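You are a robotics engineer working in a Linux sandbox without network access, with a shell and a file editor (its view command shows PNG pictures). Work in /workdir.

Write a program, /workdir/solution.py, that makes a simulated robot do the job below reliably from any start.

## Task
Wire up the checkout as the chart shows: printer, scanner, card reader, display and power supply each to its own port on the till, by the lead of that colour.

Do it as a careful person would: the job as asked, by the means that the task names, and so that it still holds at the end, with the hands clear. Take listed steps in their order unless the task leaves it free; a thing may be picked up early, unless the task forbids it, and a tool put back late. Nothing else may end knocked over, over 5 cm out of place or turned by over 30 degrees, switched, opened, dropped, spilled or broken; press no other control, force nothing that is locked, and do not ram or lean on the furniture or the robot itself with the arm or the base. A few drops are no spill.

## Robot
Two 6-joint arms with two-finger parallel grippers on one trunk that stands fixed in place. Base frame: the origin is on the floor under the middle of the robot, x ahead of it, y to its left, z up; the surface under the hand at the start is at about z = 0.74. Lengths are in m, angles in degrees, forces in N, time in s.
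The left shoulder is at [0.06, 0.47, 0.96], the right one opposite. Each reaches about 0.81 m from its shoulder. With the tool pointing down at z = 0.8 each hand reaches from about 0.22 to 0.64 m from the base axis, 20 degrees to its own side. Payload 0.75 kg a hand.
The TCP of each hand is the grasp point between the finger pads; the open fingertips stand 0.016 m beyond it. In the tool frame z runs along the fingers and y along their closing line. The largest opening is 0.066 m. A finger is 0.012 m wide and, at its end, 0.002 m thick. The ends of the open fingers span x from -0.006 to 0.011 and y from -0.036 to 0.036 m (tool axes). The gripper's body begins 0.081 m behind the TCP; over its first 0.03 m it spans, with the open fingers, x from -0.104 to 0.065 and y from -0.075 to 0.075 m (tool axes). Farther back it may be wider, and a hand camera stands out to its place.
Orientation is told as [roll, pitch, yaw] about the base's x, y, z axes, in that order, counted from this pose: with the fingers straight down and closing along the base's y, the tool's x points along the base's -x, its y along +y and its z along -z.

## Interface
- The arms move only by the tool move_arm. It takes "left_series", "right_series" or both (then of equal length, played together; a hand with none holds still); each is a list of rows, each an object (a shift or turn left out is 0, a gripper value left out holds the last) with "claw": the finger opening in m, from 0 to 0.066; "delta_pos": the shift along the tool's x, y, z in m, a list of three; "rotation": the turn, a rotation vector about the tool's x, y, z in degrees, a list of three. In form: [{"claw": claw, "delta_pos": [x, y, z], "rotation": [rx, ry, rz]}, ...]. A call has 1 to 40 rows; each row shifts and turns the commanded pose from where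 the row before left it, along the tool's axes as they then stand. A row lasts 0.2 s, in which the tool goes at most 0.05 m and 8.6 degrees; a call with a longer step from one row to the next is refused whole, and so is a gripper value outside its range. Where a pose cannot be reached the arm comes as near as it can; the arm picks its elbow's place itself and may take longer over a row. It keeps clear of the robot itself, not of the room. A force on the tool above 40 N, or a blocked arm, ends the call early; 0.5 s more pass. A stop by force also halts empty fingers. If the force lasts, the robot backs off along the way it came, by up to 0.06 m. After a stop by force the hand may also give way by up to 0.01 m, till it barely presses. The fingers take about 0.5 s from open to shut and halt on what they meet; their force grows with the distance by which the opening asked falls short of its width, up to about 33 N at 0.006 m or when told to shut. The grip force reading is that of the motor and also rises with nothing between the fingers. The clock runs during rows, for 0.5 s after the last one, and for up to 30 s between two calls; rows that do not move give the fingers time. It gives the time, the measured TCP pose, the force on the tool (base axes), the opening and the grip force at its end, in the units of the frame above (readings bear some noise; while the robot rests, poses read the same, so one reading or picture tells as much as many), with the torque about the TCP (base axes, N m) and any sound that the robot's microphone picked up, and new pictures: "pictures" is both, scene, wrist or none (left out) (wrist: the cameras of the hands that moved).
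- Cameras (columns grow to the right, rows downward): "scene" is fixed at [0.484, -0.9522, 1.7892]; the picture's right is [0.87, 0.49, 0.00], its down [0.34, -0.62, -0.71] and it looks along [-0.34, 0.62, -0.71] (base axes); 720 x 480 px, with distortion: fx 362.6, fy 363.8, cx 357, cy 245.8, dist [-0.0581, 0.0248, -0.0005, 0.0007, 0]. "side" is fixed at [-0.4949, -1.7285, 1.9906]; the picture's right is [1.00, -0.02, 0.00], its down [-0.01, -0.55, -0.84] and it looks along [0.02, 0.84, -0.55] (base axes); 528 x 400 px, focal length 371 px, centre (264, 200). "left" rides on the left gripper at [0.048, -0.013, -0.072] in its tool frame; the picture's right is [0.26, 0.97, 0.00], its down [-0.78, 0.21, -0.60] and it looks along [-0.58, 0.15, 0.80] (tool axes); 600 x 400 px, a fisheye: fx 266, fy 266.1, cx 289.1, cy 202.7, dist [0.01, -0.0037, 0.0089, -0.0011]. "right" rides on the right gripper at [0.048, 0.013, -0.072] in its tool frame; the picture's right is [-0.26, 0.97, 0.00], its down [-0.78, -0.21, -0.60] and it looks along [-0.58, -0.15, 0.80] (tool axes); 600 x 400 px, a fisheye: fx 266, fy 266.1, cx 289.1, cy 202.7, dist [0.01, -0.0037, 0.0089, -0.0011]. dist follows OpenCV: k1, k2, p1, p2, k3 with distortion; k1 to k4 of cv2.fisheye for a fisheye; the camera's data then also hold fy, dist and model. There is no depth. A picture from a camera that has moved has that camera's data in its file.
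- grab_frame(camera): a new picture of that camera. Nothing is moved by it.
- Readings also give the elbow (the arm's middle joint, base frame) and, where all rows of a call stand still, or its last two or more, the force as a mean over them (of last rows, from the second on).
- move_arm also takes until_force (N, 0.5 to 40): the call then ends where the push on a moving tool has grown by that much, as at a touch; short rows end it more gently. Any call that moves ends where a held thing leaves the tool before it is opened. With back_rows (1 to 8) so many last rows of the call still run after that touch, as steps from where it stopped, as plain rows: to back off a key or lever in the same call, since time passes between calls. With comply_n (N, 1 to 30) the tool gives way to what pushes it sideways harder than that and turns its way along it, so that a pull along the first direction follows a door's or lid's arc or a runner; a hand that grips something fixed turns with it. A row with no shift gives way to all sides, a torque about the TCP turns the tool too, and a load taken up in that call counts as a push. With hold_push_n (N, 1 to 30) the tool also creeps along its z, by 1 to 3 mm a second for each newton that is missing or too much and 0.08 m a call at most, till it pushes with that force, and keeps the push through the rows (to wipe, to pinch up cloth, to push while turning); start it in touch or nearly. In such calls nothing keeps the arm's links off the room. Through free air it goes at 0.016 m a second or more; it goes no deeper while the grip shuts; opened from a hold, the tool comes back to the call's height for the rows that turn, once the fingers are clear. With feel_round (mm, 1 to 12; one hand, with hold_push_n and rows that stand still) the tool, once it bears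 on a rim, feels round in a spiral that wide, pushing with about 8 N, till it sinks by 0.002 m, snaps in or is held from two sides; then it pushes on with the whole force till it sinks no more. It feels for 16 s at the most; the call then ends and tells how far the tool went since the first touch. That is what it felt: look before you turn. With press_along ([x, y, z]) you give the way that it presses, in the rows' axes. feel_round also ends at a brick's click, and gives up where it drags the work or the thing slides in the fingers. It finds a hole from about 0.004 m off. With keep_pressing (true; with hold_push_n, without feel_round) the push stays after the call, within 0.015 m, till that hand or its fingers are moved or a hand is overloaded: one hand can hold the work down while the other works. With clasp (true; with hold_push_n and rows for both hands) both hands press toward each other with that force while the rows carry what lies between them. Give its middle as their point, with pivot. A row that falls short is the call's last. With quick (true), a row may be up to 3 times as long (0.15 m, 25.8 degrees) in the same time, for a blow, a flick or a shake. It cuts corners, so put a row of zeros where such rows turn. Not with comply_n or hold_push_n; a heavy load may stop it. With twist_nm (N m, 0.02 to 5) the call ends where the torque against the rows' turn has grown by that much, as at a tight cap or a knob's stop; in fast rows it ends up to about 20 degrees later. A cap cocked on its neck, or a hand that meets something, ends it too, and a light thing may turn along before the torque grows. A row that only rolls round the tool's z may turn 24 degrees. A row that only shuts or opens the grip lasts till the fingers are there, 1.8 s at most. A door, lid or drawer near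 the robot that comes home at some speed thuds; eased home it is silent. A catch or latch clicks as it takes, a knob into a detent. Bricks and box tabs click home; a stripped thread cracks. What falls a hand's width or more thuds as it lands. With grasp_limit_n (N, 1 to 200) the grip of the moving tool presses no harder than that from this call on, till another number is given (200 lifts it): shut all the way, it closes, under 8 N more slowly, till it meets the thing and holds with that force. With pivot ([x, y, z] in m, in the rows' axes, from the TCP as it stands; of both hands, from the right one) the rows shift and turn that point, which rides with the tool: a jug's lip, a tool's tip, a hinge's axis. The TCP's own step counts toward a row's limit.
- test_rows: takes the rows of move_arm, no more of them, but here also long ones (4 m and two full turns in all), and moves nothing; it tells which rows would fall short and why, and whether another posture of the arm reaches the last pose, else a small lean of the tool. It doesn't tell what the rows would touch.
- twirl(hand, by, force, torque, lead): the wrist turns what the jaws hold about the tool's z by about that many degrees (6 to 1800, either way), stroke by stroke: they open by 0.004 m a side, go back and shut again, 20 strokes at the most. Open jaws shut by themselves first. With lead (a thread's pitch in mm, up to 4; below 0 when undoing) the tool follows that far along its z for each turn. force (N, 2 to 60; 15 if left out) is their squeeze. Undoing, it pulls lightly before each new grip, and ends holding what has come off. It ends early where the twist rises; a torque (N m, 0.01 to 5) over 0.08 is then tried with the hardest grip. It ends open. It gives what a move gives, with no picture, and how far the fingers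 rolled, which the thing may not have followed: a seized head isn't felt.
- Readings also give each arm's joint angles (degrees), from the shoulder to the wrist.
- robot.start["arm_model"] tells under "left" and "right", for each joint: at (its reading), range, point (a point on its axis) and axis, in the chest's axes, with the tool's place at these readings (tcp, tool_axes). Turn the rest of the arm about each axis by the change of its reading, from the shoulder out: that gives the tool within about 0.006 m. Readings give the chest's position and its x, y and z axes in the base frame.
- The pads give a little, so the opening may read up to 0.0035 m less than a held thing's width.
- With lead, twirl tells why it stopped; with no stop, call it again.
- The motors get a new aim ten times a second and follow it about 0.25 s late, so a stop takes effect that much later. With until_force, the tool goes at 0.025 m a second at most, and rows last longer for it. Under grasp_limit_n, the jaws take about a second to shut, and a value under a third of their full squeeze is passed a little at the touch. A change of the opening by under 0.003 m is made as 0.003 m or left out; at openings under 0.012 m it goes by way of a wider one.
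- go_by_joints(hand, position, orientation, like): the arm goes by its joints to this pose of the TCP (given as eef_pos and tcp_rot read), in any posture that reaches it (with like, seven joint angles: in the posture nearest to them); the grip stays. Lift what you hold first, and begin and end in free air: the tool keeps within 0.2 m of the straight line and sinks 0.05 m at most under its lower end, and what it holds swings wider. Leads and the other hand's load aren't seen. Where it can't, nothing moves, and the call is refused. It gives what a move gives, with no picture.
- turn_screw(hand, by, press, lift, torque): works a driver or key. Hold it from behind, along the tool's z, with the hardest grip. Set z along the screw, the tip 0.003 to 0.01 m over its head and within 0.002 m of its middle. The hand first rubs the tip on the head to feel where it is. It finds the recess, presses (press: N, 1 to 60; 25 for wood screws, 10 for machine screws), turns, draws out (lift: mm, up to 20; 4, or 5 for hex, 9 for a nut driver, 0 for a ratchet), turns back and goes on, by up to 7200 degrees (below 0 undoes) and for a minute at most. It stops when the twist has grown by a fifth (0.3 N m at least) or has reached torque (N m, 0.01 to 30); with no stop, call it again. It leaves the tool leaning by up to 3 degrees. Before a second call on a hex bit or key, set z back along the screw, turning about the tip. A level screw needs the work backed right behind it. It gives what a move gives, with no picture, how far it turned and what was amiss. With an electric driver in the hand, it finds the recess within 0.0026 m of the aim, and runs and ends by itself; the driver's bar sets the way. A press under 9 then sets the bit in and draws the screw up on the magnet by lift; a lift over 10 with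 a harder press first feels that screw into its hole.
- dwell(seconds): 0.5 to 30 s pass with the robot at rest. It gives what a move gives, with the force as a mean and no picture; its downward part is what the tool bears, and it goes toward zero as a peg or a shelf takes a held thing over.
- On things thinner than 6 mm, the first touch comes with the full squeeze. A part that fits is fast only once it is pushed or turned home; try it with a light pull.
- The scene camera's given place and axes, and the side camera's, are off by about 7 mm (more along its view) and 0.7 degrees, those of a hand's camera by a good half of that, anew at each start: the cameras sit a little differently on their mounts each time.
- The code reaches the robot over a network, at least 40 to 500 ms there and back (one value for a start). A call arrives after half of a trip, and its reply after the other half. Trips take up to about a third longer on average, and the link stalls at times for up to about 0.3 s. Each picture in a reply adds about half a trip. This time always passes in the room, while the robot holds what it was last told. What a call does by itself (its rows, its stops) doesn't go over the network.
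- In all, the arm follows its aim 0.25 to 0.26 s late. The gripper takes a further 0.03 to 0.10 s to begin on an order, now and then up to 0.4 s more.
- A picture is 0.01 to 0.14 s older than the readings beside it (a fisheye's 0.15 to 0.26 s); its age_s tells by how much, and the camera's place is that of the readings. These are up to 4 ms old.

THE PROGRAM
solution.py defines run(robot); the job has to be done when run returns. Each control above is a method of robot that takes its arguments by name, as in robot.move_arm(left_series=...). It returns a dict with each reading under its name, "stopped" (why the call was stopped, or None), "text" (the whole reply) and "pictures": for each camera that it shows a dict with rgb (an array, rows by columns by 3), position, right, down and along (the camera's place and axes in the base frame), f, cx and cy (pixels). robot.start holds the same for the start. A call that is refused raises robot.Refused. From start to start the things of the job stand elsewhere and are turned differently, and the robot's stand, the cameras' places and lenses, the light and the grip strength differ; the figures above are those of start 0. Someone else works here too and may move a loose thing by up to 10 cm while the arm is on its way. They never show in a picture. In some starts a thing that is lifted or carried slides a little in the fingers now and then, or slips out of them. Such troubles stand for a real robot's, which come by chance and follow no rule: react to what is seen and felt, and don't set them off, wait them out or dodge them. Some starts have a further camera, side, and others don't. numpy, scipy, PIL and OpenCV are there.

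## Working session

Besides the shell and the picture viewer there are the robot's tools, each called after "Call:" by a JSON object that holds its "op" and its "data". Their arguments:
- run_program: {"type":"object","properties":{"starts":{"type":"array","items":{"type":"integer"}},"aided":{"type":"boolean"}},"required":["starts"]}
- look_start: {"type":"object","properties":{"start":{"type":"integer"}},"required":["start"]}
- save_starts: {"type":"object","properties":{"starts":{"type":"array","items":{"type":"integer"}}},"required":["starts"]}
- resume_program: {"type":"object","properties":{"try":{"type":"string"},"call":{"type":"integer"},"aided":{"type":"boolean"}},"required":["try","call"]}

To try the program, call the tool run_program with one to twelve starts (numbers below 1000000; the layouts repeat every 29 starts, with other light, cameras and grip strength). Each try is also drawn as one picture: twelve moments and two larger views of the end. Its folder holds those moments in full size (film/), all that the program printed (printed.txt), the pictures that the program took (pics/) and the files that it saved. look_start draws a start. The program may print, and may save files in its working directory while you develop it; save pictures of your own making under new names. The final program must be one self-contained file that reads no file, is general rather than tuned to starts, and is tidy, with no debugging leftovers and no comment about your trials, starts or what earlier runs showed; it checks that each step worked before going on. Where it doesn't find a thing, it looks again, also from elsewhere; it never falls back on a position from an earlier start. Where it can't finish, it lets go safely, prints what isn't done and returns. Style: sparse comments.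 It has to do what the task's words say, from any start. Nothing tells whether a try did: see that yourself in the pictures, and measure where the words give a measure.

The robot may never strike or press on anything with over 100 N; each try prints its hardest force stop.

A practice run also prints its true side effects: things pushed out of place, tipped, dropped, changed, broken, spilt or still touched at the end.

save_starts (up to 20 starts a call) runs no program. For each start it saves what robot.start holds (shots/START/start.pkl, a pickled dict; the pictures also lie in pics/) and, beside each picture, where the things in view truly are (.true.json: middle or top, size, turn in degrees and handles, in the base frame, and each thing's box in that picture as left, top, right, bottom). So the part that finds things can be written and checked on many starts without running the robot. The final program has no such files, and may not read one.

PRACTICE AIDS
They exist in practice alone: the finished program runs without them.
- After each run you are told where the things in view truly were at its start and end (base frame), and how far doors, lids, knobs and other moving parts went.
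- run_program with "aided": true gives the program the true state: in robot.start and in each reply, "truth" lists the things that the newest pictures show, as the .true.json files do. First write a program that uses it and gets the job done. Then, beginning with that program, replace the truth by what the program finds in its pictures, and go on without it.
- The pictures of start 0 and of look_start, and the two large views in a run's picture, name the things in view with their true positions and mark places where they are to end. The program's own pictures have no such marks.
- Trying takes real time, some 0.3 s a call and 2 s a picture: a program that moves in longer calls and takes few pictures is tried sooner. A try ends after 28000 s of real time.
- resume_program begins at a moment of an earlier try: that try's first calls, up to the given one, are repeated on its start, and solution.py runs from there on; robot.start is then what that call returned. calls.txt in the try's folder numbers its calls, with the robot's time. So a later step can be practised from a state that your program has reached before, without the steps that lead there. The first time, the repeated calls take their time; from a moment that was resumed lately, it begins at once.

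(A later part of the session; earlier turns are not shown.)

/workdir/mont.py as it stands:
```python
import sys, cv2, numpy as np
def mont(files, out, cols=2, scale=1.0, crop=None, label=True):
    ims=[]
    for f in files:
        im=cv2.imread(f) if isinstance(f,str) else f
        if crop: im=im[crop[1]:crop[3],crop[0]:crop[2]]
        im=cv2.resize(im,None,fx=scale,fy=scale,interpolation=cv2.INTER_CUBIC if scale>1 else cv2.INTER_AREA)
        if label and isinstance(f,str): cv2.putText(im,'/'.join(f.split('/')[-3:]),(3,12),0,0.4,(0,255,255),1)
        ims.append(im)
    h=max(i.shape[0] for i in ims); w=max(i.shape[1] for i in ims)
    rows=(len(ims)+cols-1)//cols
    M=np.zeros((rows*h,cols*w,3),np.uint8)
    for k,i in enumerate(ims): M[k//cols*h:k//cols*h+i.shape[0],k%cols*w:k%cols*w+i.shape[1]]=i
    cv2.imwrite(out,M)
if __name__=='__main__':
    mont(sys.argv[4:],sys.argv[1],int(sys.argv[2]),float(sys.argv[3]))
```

View /workdir/v/a.png

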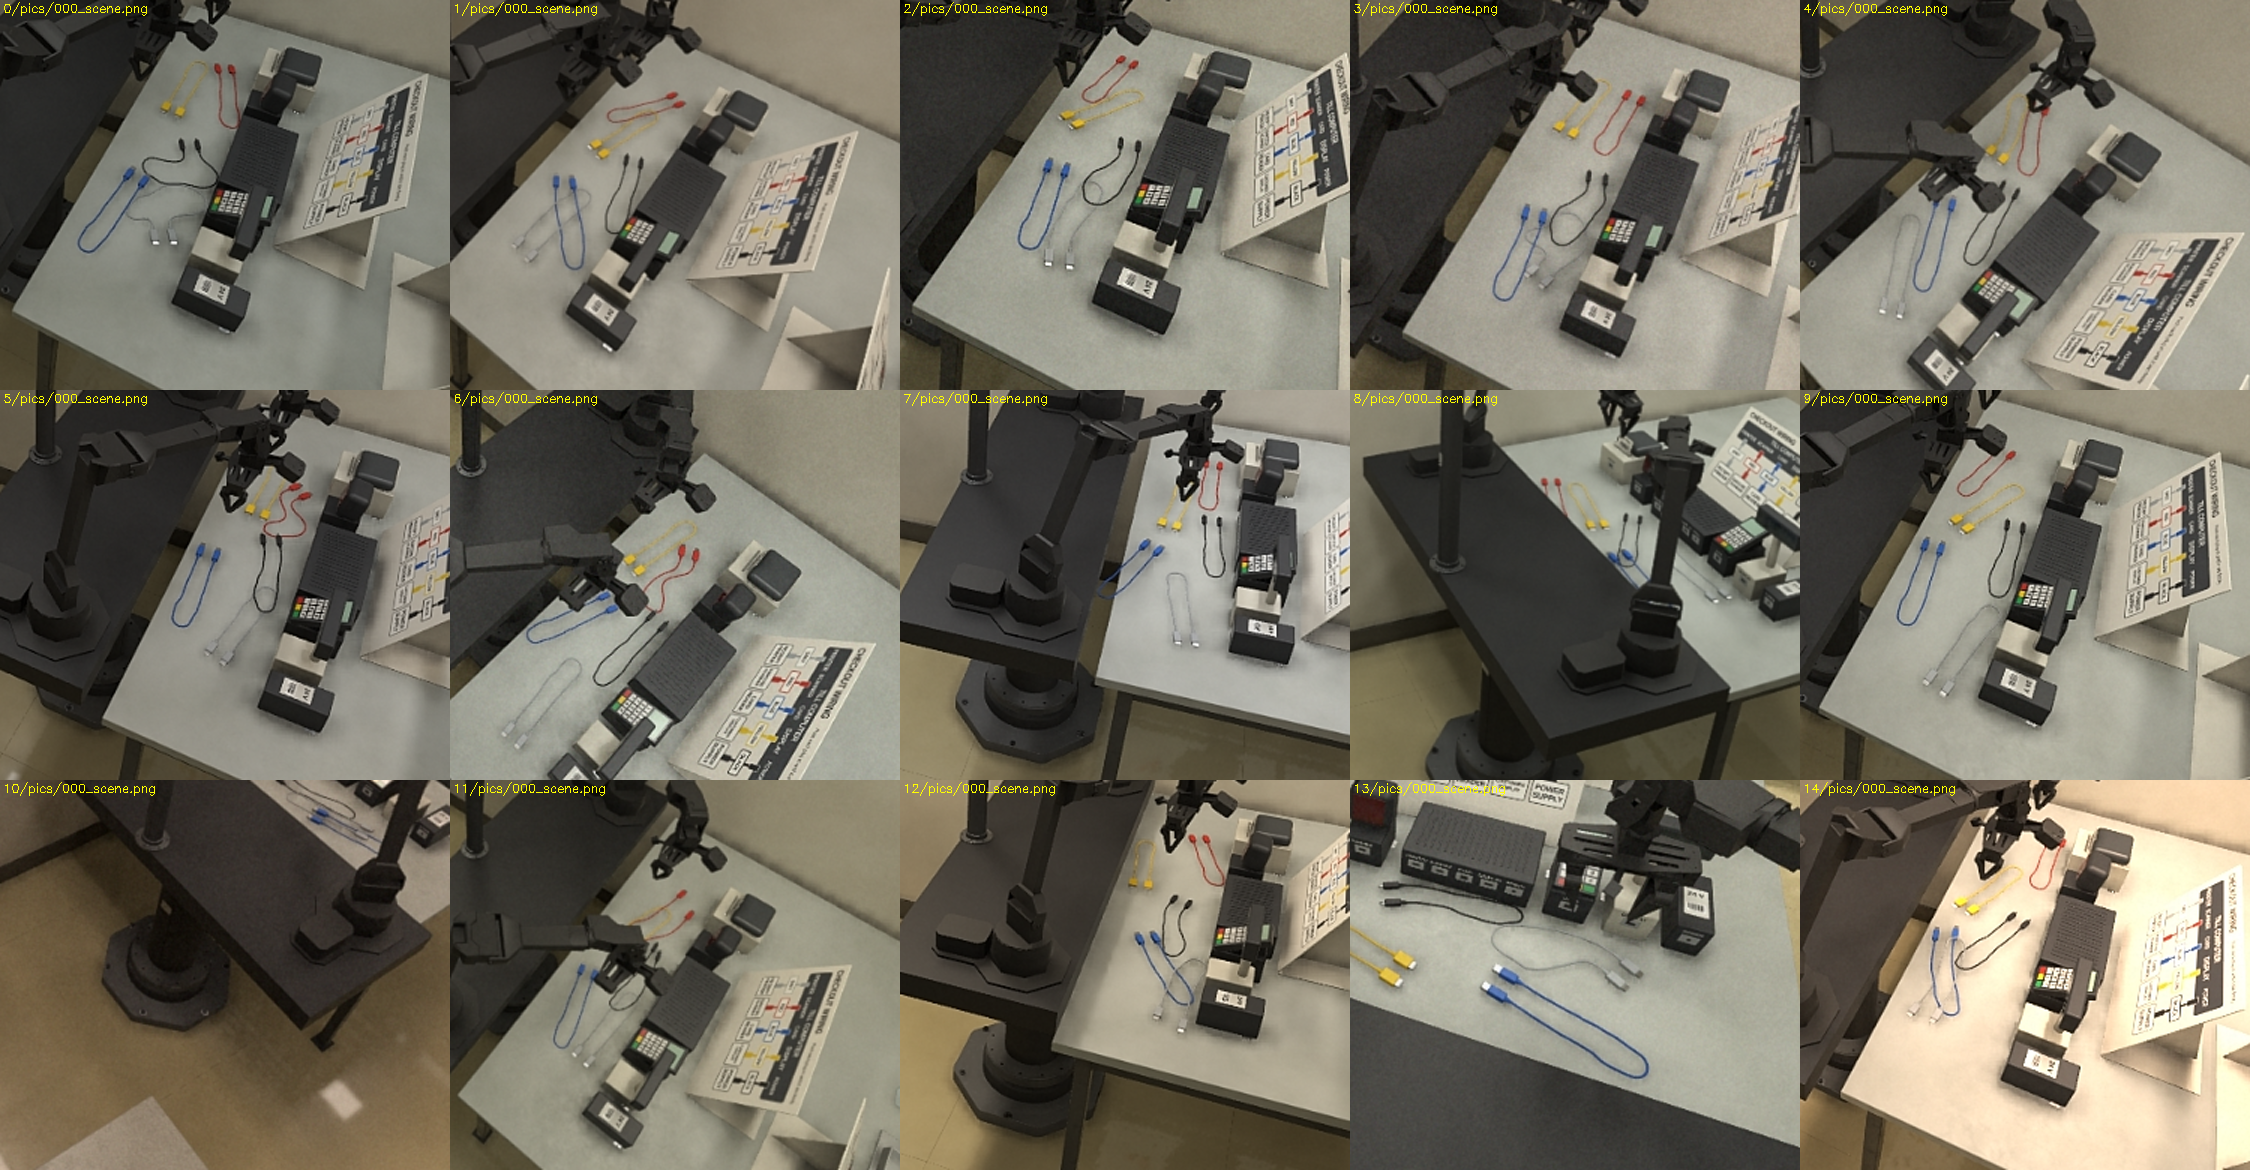

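View /workdir/v/b.png

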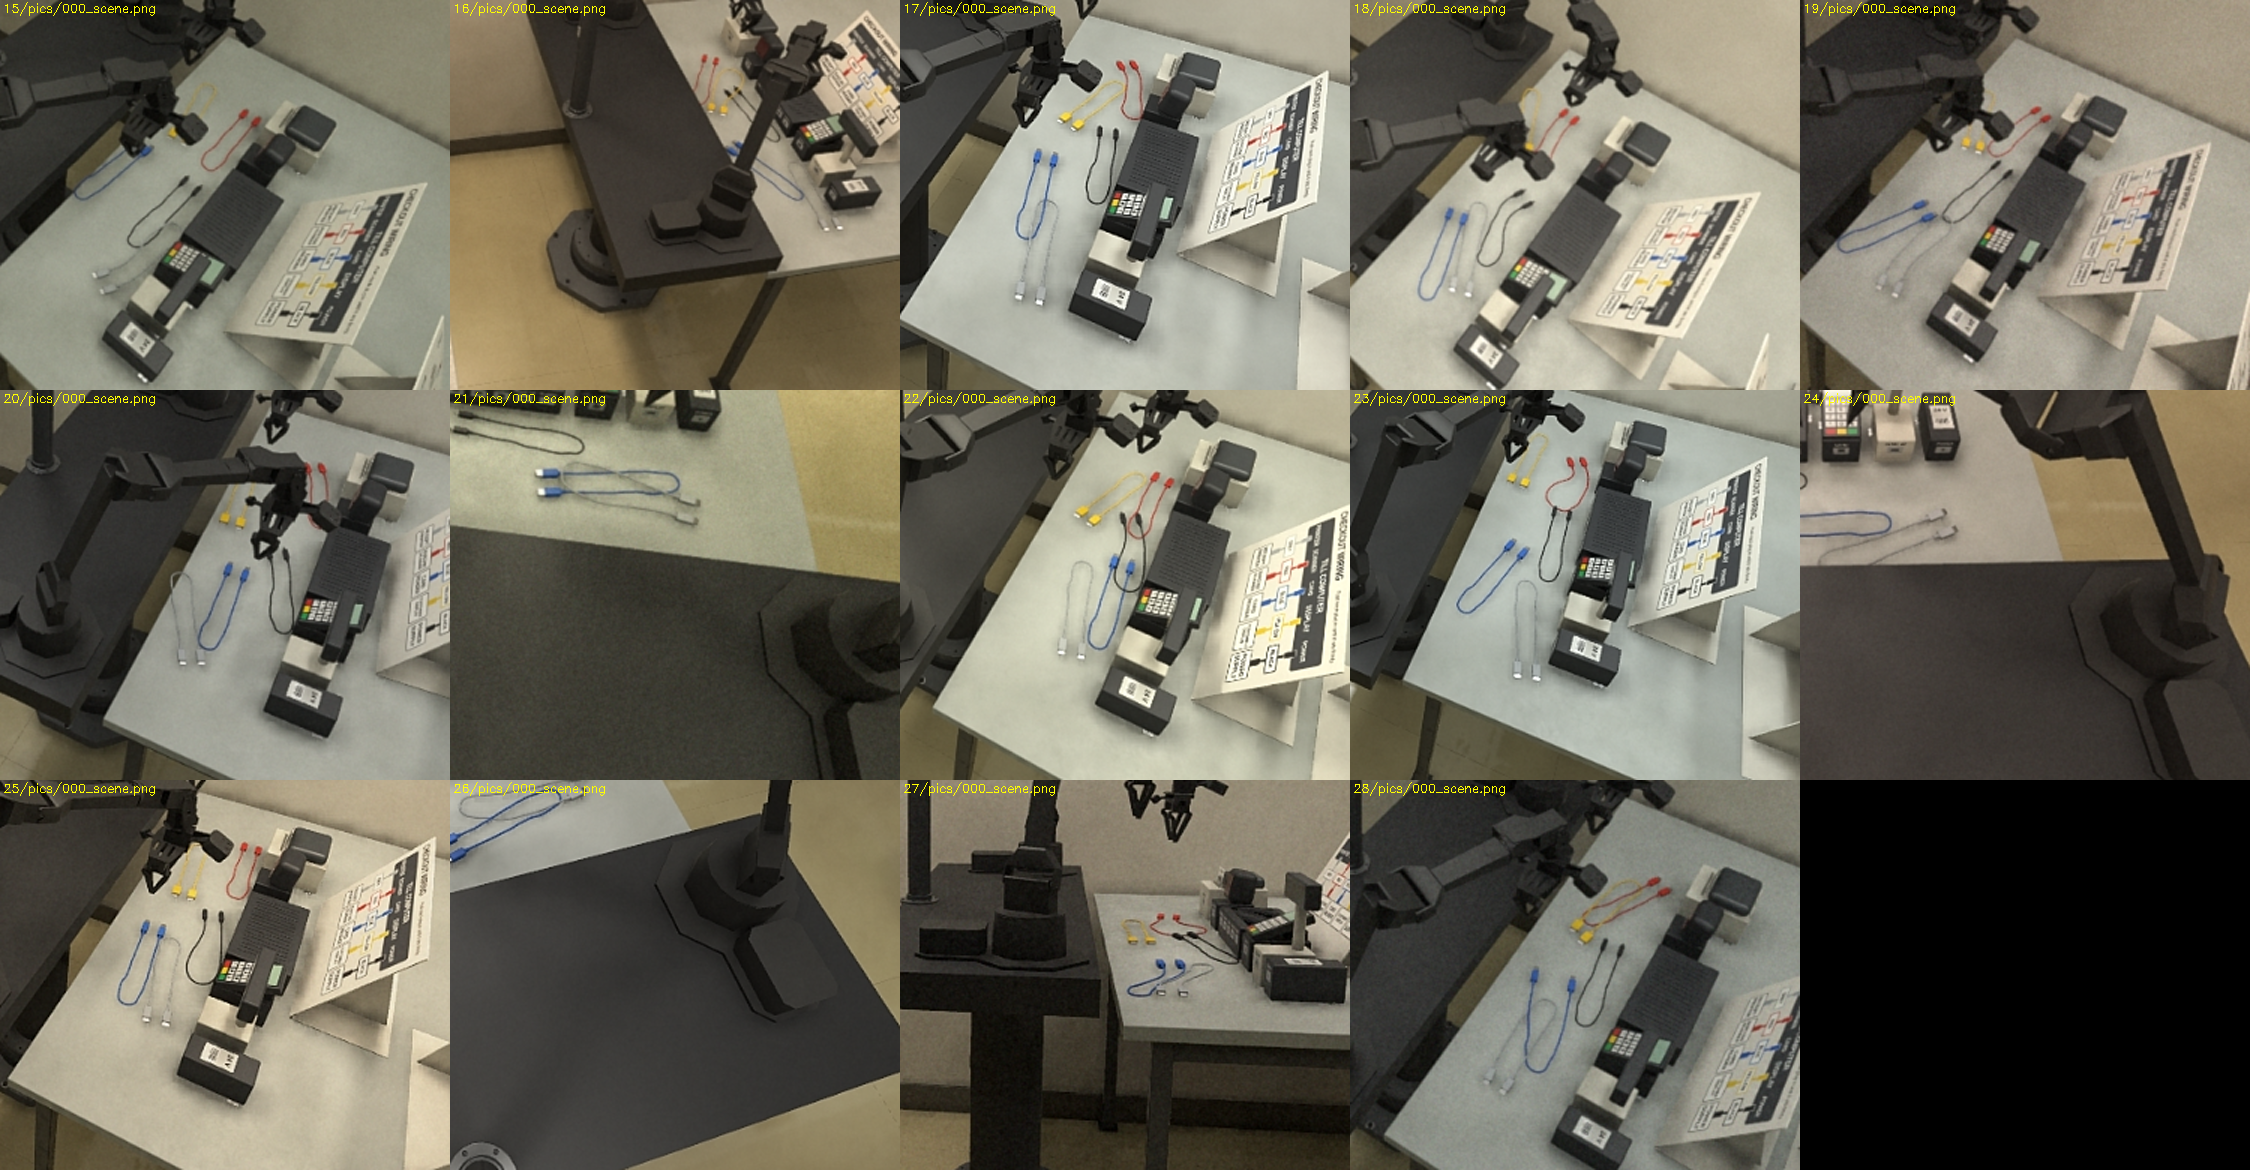

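```bash
cd /workdir; cat > geo.py <<'E'
import numpy as np, cv2, pickle, json
from scipy.spatial.transform import Rotation as Rot
def cam_R(p): return np.array([p['right'],p['down'],p['along']]).T
def project(p,P,R=None,t=None):
    R=cam_R(p) if R is None else R; t=np.array(p['position']) if t is None else t
    q=(np.asarray(P,float)-t)@R
    f,fy=p['f'],p.get('fy',p['f']); d=p.get('dist',[0]*5)
    if p.get('model')=='fisheye':
        r=np.hypot(q[...,0],q[...,1])+1e-12; th=np.arctan2(r,q[...,2]); t2=th*th
        s=th*(1+t2*(d[0]+t2*(d[1]+t2*(d[2]+t2*d[3]))))/r
        return np.stack([f*q[...,0]*s+p['cx'],fy*q[...,1]*s+p['cy']],-1)
    x,y=q[...,0]/q[...,2],q[...,1]/q[...,2]; r2=x*x+y*y
    s=1+r2*(d[0]+r2*(d[1]+r2*d[4]))
    return np.stack([f*(x*s+2*d[2]*x*y+d[3]*(r2+2*x*x))+p['cx'],fy*(y*s+d[2]*(r2+2*y*y)+2*d[3]*x*y)+p['cy']],-1)
def rays(p,uv):
    uv=np.asarray(uv,float); f,fy=p['f'],p.get('fy',p['f']); d=p.get('dist',[0]*5)
    x,y=(uv[...,0]-p['cx'])/f,(uv[...,1]-p['cy'])/fy
    r=np.hypot(x,y)+1e-12; th=r.copy()
    for _ in range(8):
        t2=th*th; th=r/(1+t2*(d[0]+t2*(d[1]+t2*(d[2]+t2*d[3]))))
    return np.stack([np.sin(th)*x/r,np.sin(th)*y/r,np.cos(th)],-1)
def top_view(p,z=0.745,x=(0.15,0.8),y=(-0.55,0.6),res=0.001):
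    X,Y=np.meshgrid(np.arange(x[1],x[0],-res),np.arange(y[1],y[0],-res),indexing='ij')
    uv=project(p,np.stack([X,Y,np.full_like(X,z)],-1)).astype(np.float32)
    return cv2.remap(p['rgb'],uv[...,0],uv[...,1],cv2.INTER_CUBIC)
E
python3 - <<'E'
from geo import *
from mont import mont
s=pickle.load(open('shots/0/start.pkl','rb'))
ims=[]
for c in ['left','right','scene']:
    im=top_view(s['pictures'][c])[...,::-1].copy()
    for x in np.arange(0.2,0.8,0.1): cv2.line(im,(0,int((0.8-x)*1000)),(15,int((0.8-x)*1000)),(0,255,0)); cv2.putText(im,'%.1f'%x,(15,int((0.8-x)*1000)),0,0.4,(0,255,0))
    for y in np.arange(-0.5,0.6,0.1): cv2.line(im,(int((0.6-y)*1000),635),(int((0.6-y)*1000),650),(0,255,0)); cv2.putText(im,'%.1f'%y,(int((0.6-y)*1000),630),0,0.4,(0,255,0))
    for t in json.load(open('shots/0/pics/000_scene.true.json'))['things']:
        if 'plug' in t['name']: cv2.circle(im,(int((0.6-t['centre'][1])*1000),int((0.8-t['centre'][0])*1000)),3,(255,0,255),-1)
    ims.append(im)
mont(ims,'v/a.png',2,0.9)
E
```

```text
(no output)
```

View /workdir/v/a.png

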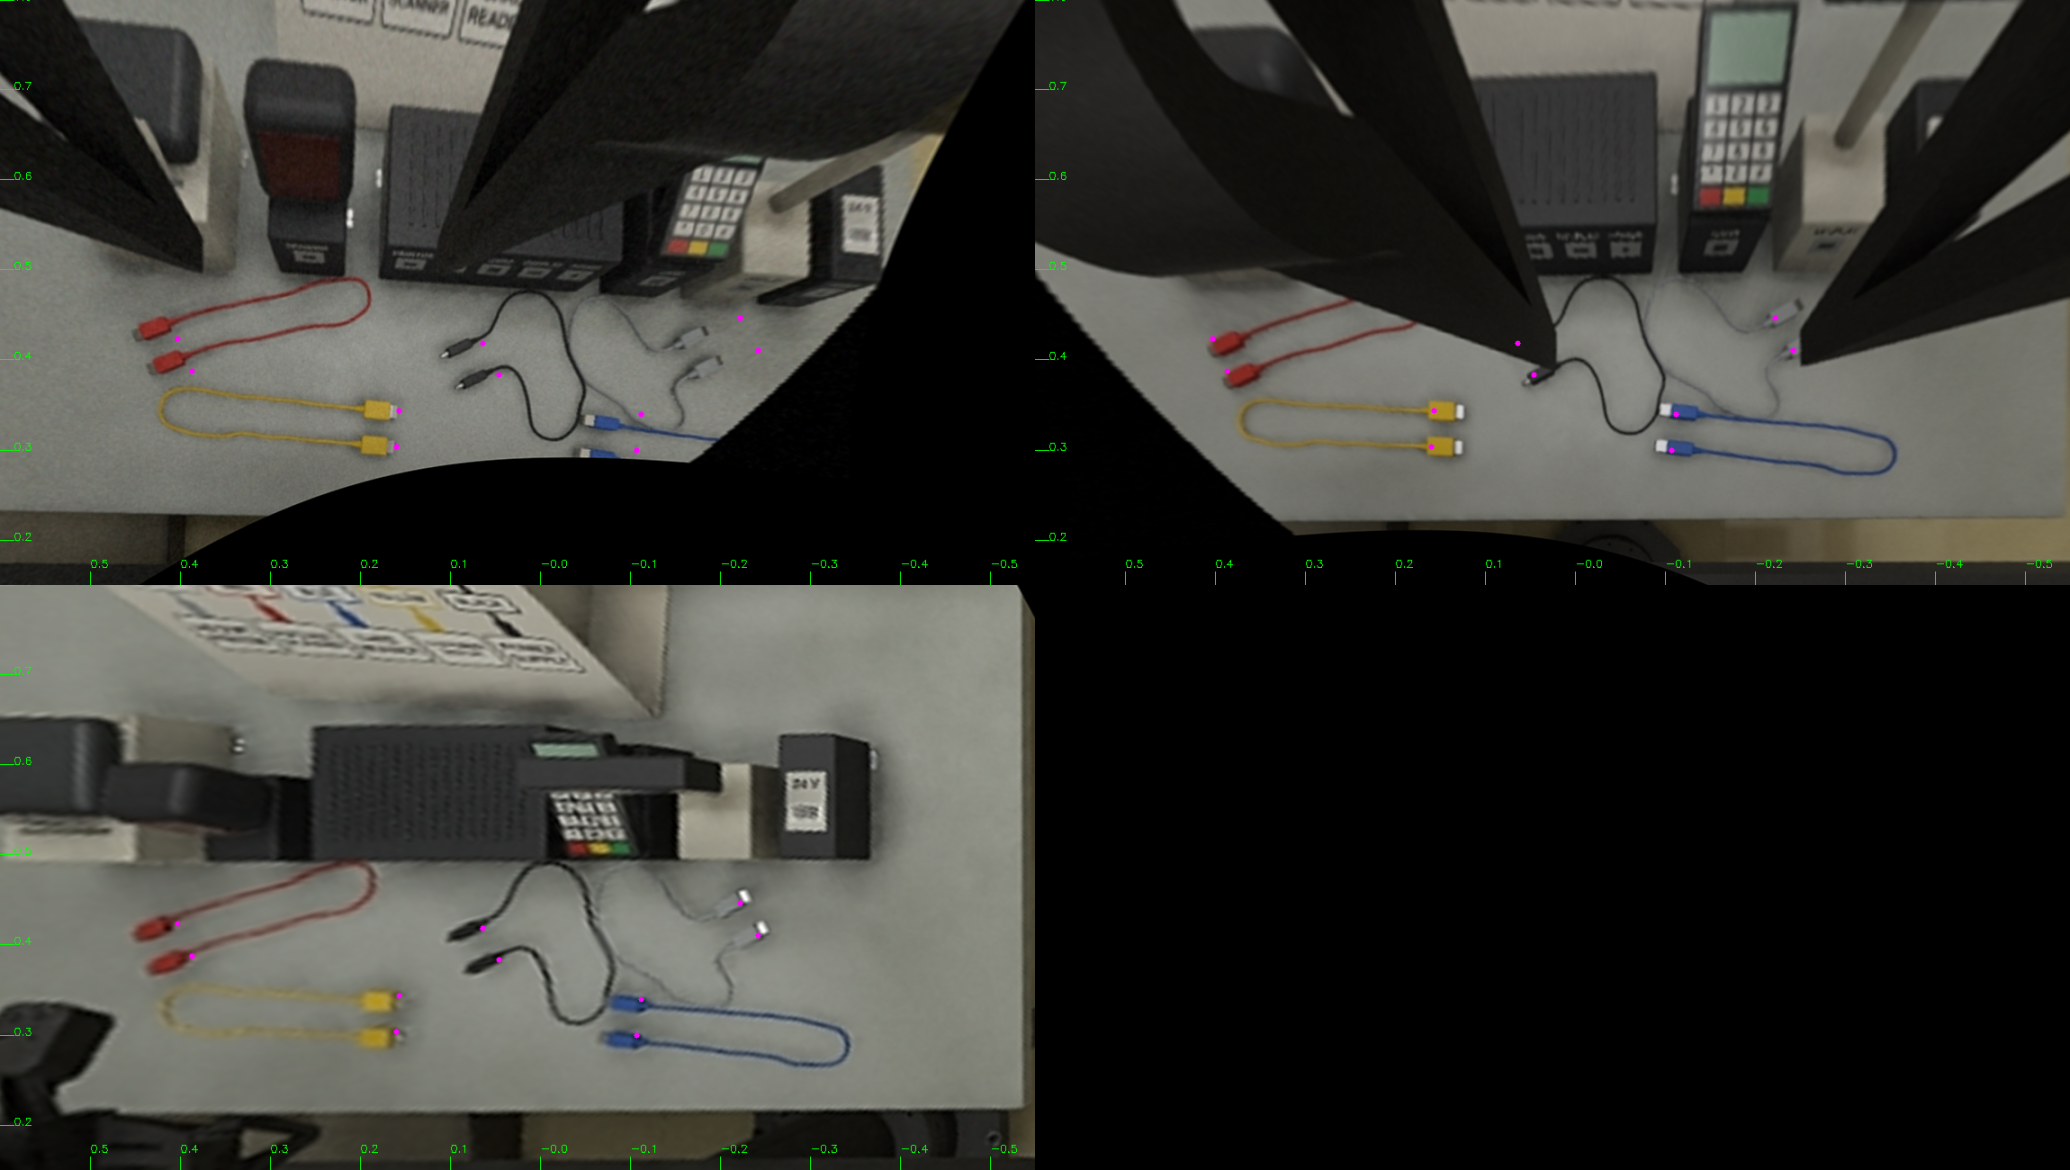

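```bash
cd /workdir; cat > base.py <<'E'
import numpy as np, cv2, pickle
from scipy.spatial.transform import Rotation as Rot
R0=np.diag([-1.,1.,-1.])
def rot(r,p,y): return Rot.from_euler('xyz',[r,p,y],degrees=True).as_matrix()@R0
def rpy(R): return Rot.from_matrix(R@R0).as_euler('xyz',degrees=True)
class Bot:
    def __init__(s,robot):
        s.r=robot; s.last=robot.start; s.log=[('start',{},robot.start)]
        s.cmd={h:s.pose(h) for h in ('left','right')}
    def pose(s,h): return np.array(s.last[h+'_eef_pos']),rot(*s.last[h+'_tcp_rot'])
    def call(s,name,**k):
        o=getattr(s.r,name)(**k); s.log.append((name,k,o))
        if 'left_eef_pos' in o: s.last=o
        return o
    def rows(s,p0,Ra,p1,Rb,step=0.03,ang=7,claw=None,n=None):
        rv=Rot.from_matrix(Ra.T@Rb).as_rotvec()
        n=n or max(1,int(np.ceil(max(np.linalg.norm(p1-p0)/step,np.degrees(np.linalg.norm(rv))/ang))))
        out=[]
        for i in range(n):
            Ri=Ra@Rot.from_rotvec(rv*i/n).as_matrix()
            r={'delta_pos':(Ri.T@(p1-p0)/n).tolist(),'rotation':np.degrees(rv/n).tolist()}
            if claw is not None: r['claw']=claw
            out.append(r)
        return out
    def move(s,h,p,R,claw=None,step=0.03,hold=0,frm='cmd',**k):
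        p0,Ra=s.cmd[h] if frm=='cmd' else s.pose(h)
        rows=s.rows(p0,Ra,np.array(p,float),R,step=step,claw=claw)+[{}]*hold
        o=s.call('move_arm',**{h+'_series':rows},**k)
        s.cmd[h]=(np.array(p,float),R)
        q,Rq=s.pose(h)
        print(len(s.log)-1,h,'to',np.round(p,4),np.round(rpy(R),1),'err mm',np.round((q-p)*1000,1),'rot',np.round(np.degrees(Rot.from_matrix(Rq@R.T).as_rotvec()),1),'F',o[h+'_wrist_force'],o['stopped'],'t',o['time_s'])
        return o
    def save(s): pickle.dump(s.log,open('log.pkl','wb'))
E
cat base.py > solution.py; cat >> solution.py <<'E'
def run(robot):
    b=Bot(robot)
    try:
        o=b.move('right',[0.33,-0.25,0.92],rot(0,-20,0),pictures='wrist'); print(o['text'])
        o=b.move('left',[0.33,0.3,0.92],rot(0,-20,0),pictures='wrist')
        for y in (0.37,0.23,0.12,0.03):
            o=b.move('left',[0.40,y,0.80],rot(0,-30,0),pictures='wrist',hold=2)
            o=b.move('left',[0.45,y,0.78],rot(0,-30,0),pictures='wrist',hold=2)
            o=b.move('left',[0.40,y,0.80],rot(0,-30,0))
        print(o['text'])
        o=b.call('grab_frame',camera='scene'); print(o.keys(),o['text'])
        o=b.move('left',[0.33,0.3,0.92],rot(0,-20,0),pictures='wrist')
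        for y in (-0.34,-0.25,-0.15,-0.05,0.03):
            o=b.move('right',[0.40,y,0.80],rot(0,-30,0),pictures='wrist',hold=2)
            o=b.move('right',[0.45,y,0.78],rot(0,-30,0),pictures='wrist',hold=2)
            o=b.move('right',[0.40,y,0.80],rot(0,-30,0))
        o=b.call('grab_frame',camera='side')
        o=b.move('right',[0.40,0.0,0.80],rot(0,-30,0),claw=0.015,pictures='wrist',hold=4)
    finally:
        b.save()
E
```

```text
(no output)
```

Call:
{"op": "run_program", "data": {"starts": [0], "aided": true}}

```text
start 0: the program ran to its end; ended at 50 s after 33 calls; force stops 0; side effects: none; picture: runs/003_start0/film.png
truly, at the start (base frame, m): grey lead middle [0.409, -0.145, 0.742]; grey plug middle [0.411, -0.242, 0.745], turned -151.0 degrees; grey plug middle [0.447, -0.222, 0.745], turned -151.0 degrees; red lead middle [0.45, 0.267, 0.742]; red plug middle [0.388, 0.386, 0.745], turned 25.0 degrees; red plug middle [0.424, 0.402, 0.745], turned 25.0 degrees; blue lead middle [0.303, -0.246, 0.743]; blue plug middle [0.3, -0.107, 0.746], turned -7.0 degrees; blue plug middle [0.34, -0.112, 0.746], turned -7.0 degrees; yellow lead middle [0.331, 0.292, 0.742]; yellow plug middle [0.304, 0.159, 0.745], turned 177.0 degrees; yellow plug middle [0.344, 0.156, 0.745], turned 177.0 degrees; black lead middle [0.407, -0.036, 0.743]; black plug middle [0.384, 0.045, 0.746], turned 28.0 degrees; black plug middle [0.419, 0.063, 0.746], turned 28.0 degrees
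truly, at the end (base frame, m): grey lead middle [0.409, -0.145, 0.742]; grey plug middle [0.411, -0.242, 0.745], turned -151.0 degrees; grey plug middle [0.447, -0.222, 0.745], turned -151.0 degrees; red lead middle [0.45, 0.267, 0.742]; red plug middle [0.388, 0.386, 0.745], turned 25.0 degrees; red plug middle [0.424, 0.402, 0.745], turned 25.0 degrees; blue lead middle [0.303, -0.246, 0.743]; blue plug middle [0.3, -0.107, 0.746], turned -7.0 degrees; blue plug middle [0.34, -0.112, 0.746], turned -7.0 degrees; yellow lead middle [0.331, 0.292, 0.742]; yellow plug middle [0.304, 0.159, 0.745], turned 177.0 degrees; yellow plug middle [0.344, 0.156, 0.745], turned 177.0 degrees; black lead middle [0.407, -0.036, 0.743]; black plug middle [0.384, 0.045, 0.746], turned 28.0 degrees; black plug middle [0.419, 0.063, 0.746], turned 28.0 degrees; wiring chart middle [0.759, 0.059, 0.873], turned -94.0 degrees
0.01]
right_opening: 0.066
right_finger_force: 0.1
right_joint angles: [47.2, -3.3, 0.0, 124.7, -19.5, 46.8, 59.1]
right_elbow: [0.089, -0.4388, 1.2629]
left joints allow a turn about the tool's z of: [260.0, -90.0]
chest position: [0.0002, 0.0, 0.9601]
chest axes: [[1.0, 0.0, 0.0], [0.0, 1.0, 0.0], [0.0, 0.0, 1.0]]
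dict_keys(['stopped', 'text', 'taken', 'truth', 'pictures']) taken
16 left to [0.33 0.3  0.92] [  0. -20.   0.] err mm [ 0.4 -4.9 -2.3] rot [-0.1 -0.4 -0.1] F [2.8, -2.7, -1.1] None t 25.5
17 right to [ 0.4  -0.34  0.8 ] [  0. -30.   0.] err mm [4.  2.  4.6] rot [ 0.9 -0.4 -0.2] F [0.5, 0.6, 1.6] None t 27.8
18 right to [ 0.45 -0.34  0.78] [  0. -30.   0.] err mm [-2.2  0.8  0.9] rot [ 0.5  0.1 -0.1] F [-2.8, -0.6, 1.7] None t 29.2
19 right to [ 0.4  -0.34  0.8 ] [  0. -30.   0.] err mm [ 2.7  3.5 -4.3] rot [ 0.7  0.4 -0.1] F [3.8, 1.4, -2.5] None t 30.4
20 right to [ 0.4  -0.25  0.8 ] [  0. -30.   0.] err mm [-1.8 -1.3  2.4] rot [ 0.6 -0.  -0.1] F [-2.7, -2.9, 0.5] None t 32.2
21 right to [ 0.45 -0.25  0.78] [  0. -30.   0.] err mm [-2.1  0.7  1.9] rot [ 0.3  0.1 -0.3] F [-2.3, -2.1, 1.6] None t 33.7
22 right to [ 0.4  -0.25  0.8 ] [  0. -30.   0.] err mm [ 3.2  4.4 -3.9] rot [ 0.3  0.4 -0.1] F [3.3, 3.5, -3.1] None t 34.8
23 right to [ 0.4  -0.15  0.8 ] [  0. -30.   0.] err mm [-0.4  0.   2.5] rot [ 0.4 -0.  -0.2] F [-2.3, -3.5, 0.9] None t 36.6
24 right to [ 0.45 -0.15  0.78] [  0. -30.   0.] err mm [-3.5  0.7  2. ] rot [ 0.1  0.1 -0.4] F [-3.1, -2.9, 1.4] None t 38.1
25 right to [ 0.4  -0.15  0.8 ] [  0. -30.   0.] err mm [-0.2  2.3 -5.9] rot [ 0.   0.4 -0.1] F [2.2, 3.4, -2.7] None t 39.2
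26 right to [ 0.4  -0.05  0.8 ] [  0. -30.   0.] err mm [-2.3 -0.9  2.9] rot [ 0.2 -0.1 -0.2] F [-2.3, -4.9, 0.7] None t 41.0
27 right to [ 0.45 -0.05  0.78] [  0. -30.   0.] err mm [-2.3 -0.2  3.2] rot [-0.1  0.1 -0.4] F [-3.3, -4.3, 0.7] None t 42.6
28 right to [ 0.4  -0.05  0.8 ] [  0. -30.   0.] err mm [ 0.8  2.1 -7.6] rot [-0.4  0.5  0.1] F [3.8, 5.4, -3.0] None t 43.7
29 right to [0.4  0.03 0.8 ] [  0. -30.   0.] err mm [ 2.2 -0.6  2.6] rot [ 0.1 -0.1 -0.2] F [-3.2, -7.4, 1.3] None t 45.3
30 right to [0.45 0.03 0.78] [  0. -30.   0.] err mm [3.  0.1 3.2] rot [-0.  -0.  -0.4] F [-3.9, -9.4, 1.0] None t 46.8
31 right to [0.4  0.03 0.8 ] [  0. -30.   0.] err mm [ -2.3   0.  -13.1] rot [-1.1  0.6  0.1] F [3.7, 8.4, -1.7] None t 47.9
33 right to [0.4 0.  0.8] [  0. -30.   0.] err mm [  0.    0.9 -11.6] rot [-1.   0.6 -0.3] F [2.7, 6.2, -3.0] None t 49.7
```

```bash
cd /workdir; ls runs/003_start0 runs/003_start0/pics; head -60 runs/003_start0/printed.txt; head -5 runs/003_start0/calls.txt
```

```text
runs/003_start0:
calls.txt
film
film.png
log.pkl
pics
printed.txt
solution.py

runs/003_start0/pics:
000_left.json
000_left.png
000_right.json
000_right.png
000_scene.json
000_scene.png
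000_side.json
000_side.png
001_right.json
001_right.png
002_left.json
002_left.png
003_left.json
003_left.png
005_left.json
005_left.png
007_left.json
007_left.png
008_left.json
008_left.png
011_left.json
011_left.png
012_left.json
012_left.png
015_left.json
015_left.png
016_left.json
016_left.png
018_scene.json
018_scene.png
019_left.json
019_left.png
020_right.json
020_right.png
022_right.json
022_right.png
024_right.json
024_right.png
025_right.json
025_right.png
028_right.json
028_right.png
029_right.json
029_right.png
032_right.json
032_right.png
033_right.json
033_right.png
035_right.json
035_right.png
037_right.json
037_right.png
039_side.json
039_side.png
040_right.json
040_right.png
1 right to [ 0.33 -0.25  0.92] [  0. -20.   0.] err mm [ 0.3  1.1 -1.6] rot [ 0.   0.7 -0.1] F [1.8, 3.2, -0.6] None t 2.2
time_s: 2.2
left_eef_pos: [0.3616, 0.2095, 1.0438]
left_tcp_rot: [0.6, 0.6, -0.2]
left_wrist_force: [-0.9, 0.7, -0.9]
left_moment: [-0.06, 0.0, 0.05]
left_opening: 0.066
left_finger_force: 0.1
left_joint angles: [40.8, 8.1, 0.0, 82.8, -0.1, 89.9, 40.6]
left_elbow: [0.137, 0.404, 1.249]
right_eef_pos: [0.3303, -0.2489, 0.9184]
right_tcp_rot: [0.0, -19.3, -0.1]
right_wrist_force: [1.8, 3.2, -0.6]
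right_moment: [-0.05, 0.06, -0.04]
right_opening: 0.066
right_finger_force: 0.0
right_joint angles: [47.3, -2.8, 0.0, 124.1, -19.3, 47.1, 59.1]
right_elbow: [0.09, -0.4369, 1.2632]
right joints allow a turn about the tool's z of: [110.0, -230.0]
chest position: [0.0002, 0.0, 0.9601]
chest axes: [[1.0, 0.0, 0.0], [0.0, 1.0, 0.0], [0.0, 0.0, 1.0]]
2 left to [0.33 0.3  0.92] [  0. -20.   0.] err mm [ 3.7 -2.2  1.3] rot [ 0.   0.6 -0.1] F [2.6, -2.9, -1.3] None t 4.1
3 left to [0.4  0.37 0.8 ] [  0. -30.   0.] err mm [ 3.7 -2.8  4.3] rot [-0.3 -0.8 -0. ] F [0.5, -1.5, 1.4] None t 6.5
4 left to [0.45 0.37 0.78] [  0. -30.   0.] err mm [-1.5 -1.2  0.5] rot [-0.2 -0.1 -0. ] F [-3.2, 0.3, 1.2] None t 8.0
5 left to [0.4  0.37 0.8 ] [  0. -30.   0.] err mm [ 3.  -2.9 -3.2] rot [-0.3  0.2 -0.1] F [2.7, -0.5, -2.7] None t 9.1
6 left to [0.4  0.23 0.8 ] [  0. -30.   0.] err mm [-2.1 -1.1  1.9] rot [-0.2 -0.2 -0. ] F [-2.4, 2.3, 1.8] None t 11.1
7 left to [0.45 0.23 0.78] [  0. -30.   0.] err mm [-1.  -0.1  1.5] rot [ 0.2 -0.1  0.1] F [-3.9, 2.0, 1.6] None t 12.6
8 left to [0.4  0.23 0.8 ] [  0. -30.   0.] err mm [ 0.7 -2.2 -5.7] rot [ 0.2  0.2 -0. ] F [2.2, -2.8, -2.6] None t 13.7
9 left to [0.4  0.12 0.8 ] [  0. -30.   0.] err mm [-0.2  3.2  0. ] rot [ 0.1 -0.3 -0. ] F [-2.7, 4.0, 1.2] None t 15.5
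10 left to [0.45 0.12 0.78] [  0. -30.   0.] err mm [0.6 3.8 3.3] rot [ 0.4 -0.1  0.2] F [-2.2, 3.1, 1.4] None t 17.1
11 left to [0.4  0.12 0.8 ] [  0. -30.   0.] err mm [ 3.5 -0.5 -7.8] rot [ 0.6  0.3 -0.2] F [2.7, -3.6, -3.4] None t 18.2
12 left to [0.4  0.03 0.8 ] [  0. -30.   0.] err mm [0.6 0.5 0.4] rot [ 0.3 -0.3 -0. ] F [-2.7, 4.9, 0.9] None t 19.8
13 left to [0.45 0.03 0.78] [  0. -30.   0.] err mm [1.3 1.5 0.3] rot [ 0.6 -0.1  0.3] F [-3.2, 4.0, 1.0] None t 21.3
14 left to [0.4  0.03 0.8 ] [  0. -30.   0.] err mm [ -2.5  -1.1 -11.4] rot [ 0.9  0.3 -0.2] F [2.6, -4.4, -3.3] None t 22.4
time_s: 22.4
left_eef_pos: [0.3975, 0.0289, 0.7886]
left_tcp_rot: [1.0, -29.7, -0.7]
left_wrist_force: [2.6, -4.4, -3.3]
left_moment: [-0.15, 0.01, -0.01]
left_opening: 0.066
left_finger_force: 0.1
left_joint angles: [61.7, 45.1, 0.0, 78.8, -36.5, 47.9, 84.2]
left_elbow: [0.181, 0.2461, 1.129]
right_eef_pos: [0.3291, -0.2509, 0.9183]
right_tcp_rot: [0.1, -19.4, 0.0]
right_wrist_force: [0.8, 0.1, -0.9]
right_moment: [0.0, 0.02, 0.01]
right_opening: 0.066
right_finger_force: 0.1
right_joint angles: [47.2, -3.3, 0.0, 124.7, -19.5, 46.8, 59.1]
right_elbow: [0.089, -0.4388, 1.2629]
left joints allow a turn about the tool's z of: [260.0, -90.0]
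chest position: [0.0002, 0.0, 0.9601]
chest axes: [[1.0, 0.0, 0.0], [0.0, 1.0, 0.0], [0.0, 0.0, 1.0]]
dict_keys(['stopped', 'text', 'taken', 'truth', 'pictures']) taken
16 left to [0.33 0.3  0.92] [  0. -20.   0.] err mm [ 0.4 -4.9 -2.3] rot [-0.1 -0.4 -0.1] F [2.8, -2.7, -1.1] None t 25.5
17 right to [ 0.4  -0.34  0.8 ] [  0. -30.   0.] err mm [4.  2.  4.6] rot [ 0.9 -0.4 -0.2] F [0.5, 0.6, 1.6] None t 27.8
18 right to [ 0.45 -0.34  0.78] [  0. -30.   0.] err mm [-2.2  0.8  0.9] rot [ 0.5  0.1 -0.1] F [-2.8, -0.6, 1.7] None t 29.2
19 right to [ 0.4  -0.34  0.8 ] [  0. -30.   0.] err mm [ 2.7  3.5 -4.3] rot [ 0.7  0.4 -0.1] F [3.8, 1.4, -2.5] None t 30.4
20 right to [ 0.4  -0.25  0.8 ] [  0. -30.   0.] err mm [-1.8 -1.3  2.4] rot [ 0.6 -0.  -0.1] F [-2.7, -2.9, 0.5] None t 32.2
1 2.2 s move_arm
2 4.1 s move_arm
3 6.5 s move_arm
4 8.0 s move_arm
5 9.1 s move_arm
```

```bash
cd /workdir; python3 - <<'E'
from mont import mont
import cv2
d='runs/003_start0/pics/'
mont([cv2.rotate(cv2.imread(d+f+'.png'),cv2.ROTATE_180) for f in ['002_left','003_left','005_left','007_left','008_left','011_left','012_left','015_left','016_left']],'v/a.png',3,1.1)
mont([cv2.rotate(cv2.imread(d+f+'.png'),cv2.ROTATE_180) for f in ['001_right','022_right','025_right','028_right','029_right','033_right','035_right','037_right','040_right']],'v/b.png',3,1.1)
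E
```

```text
(no output)
```

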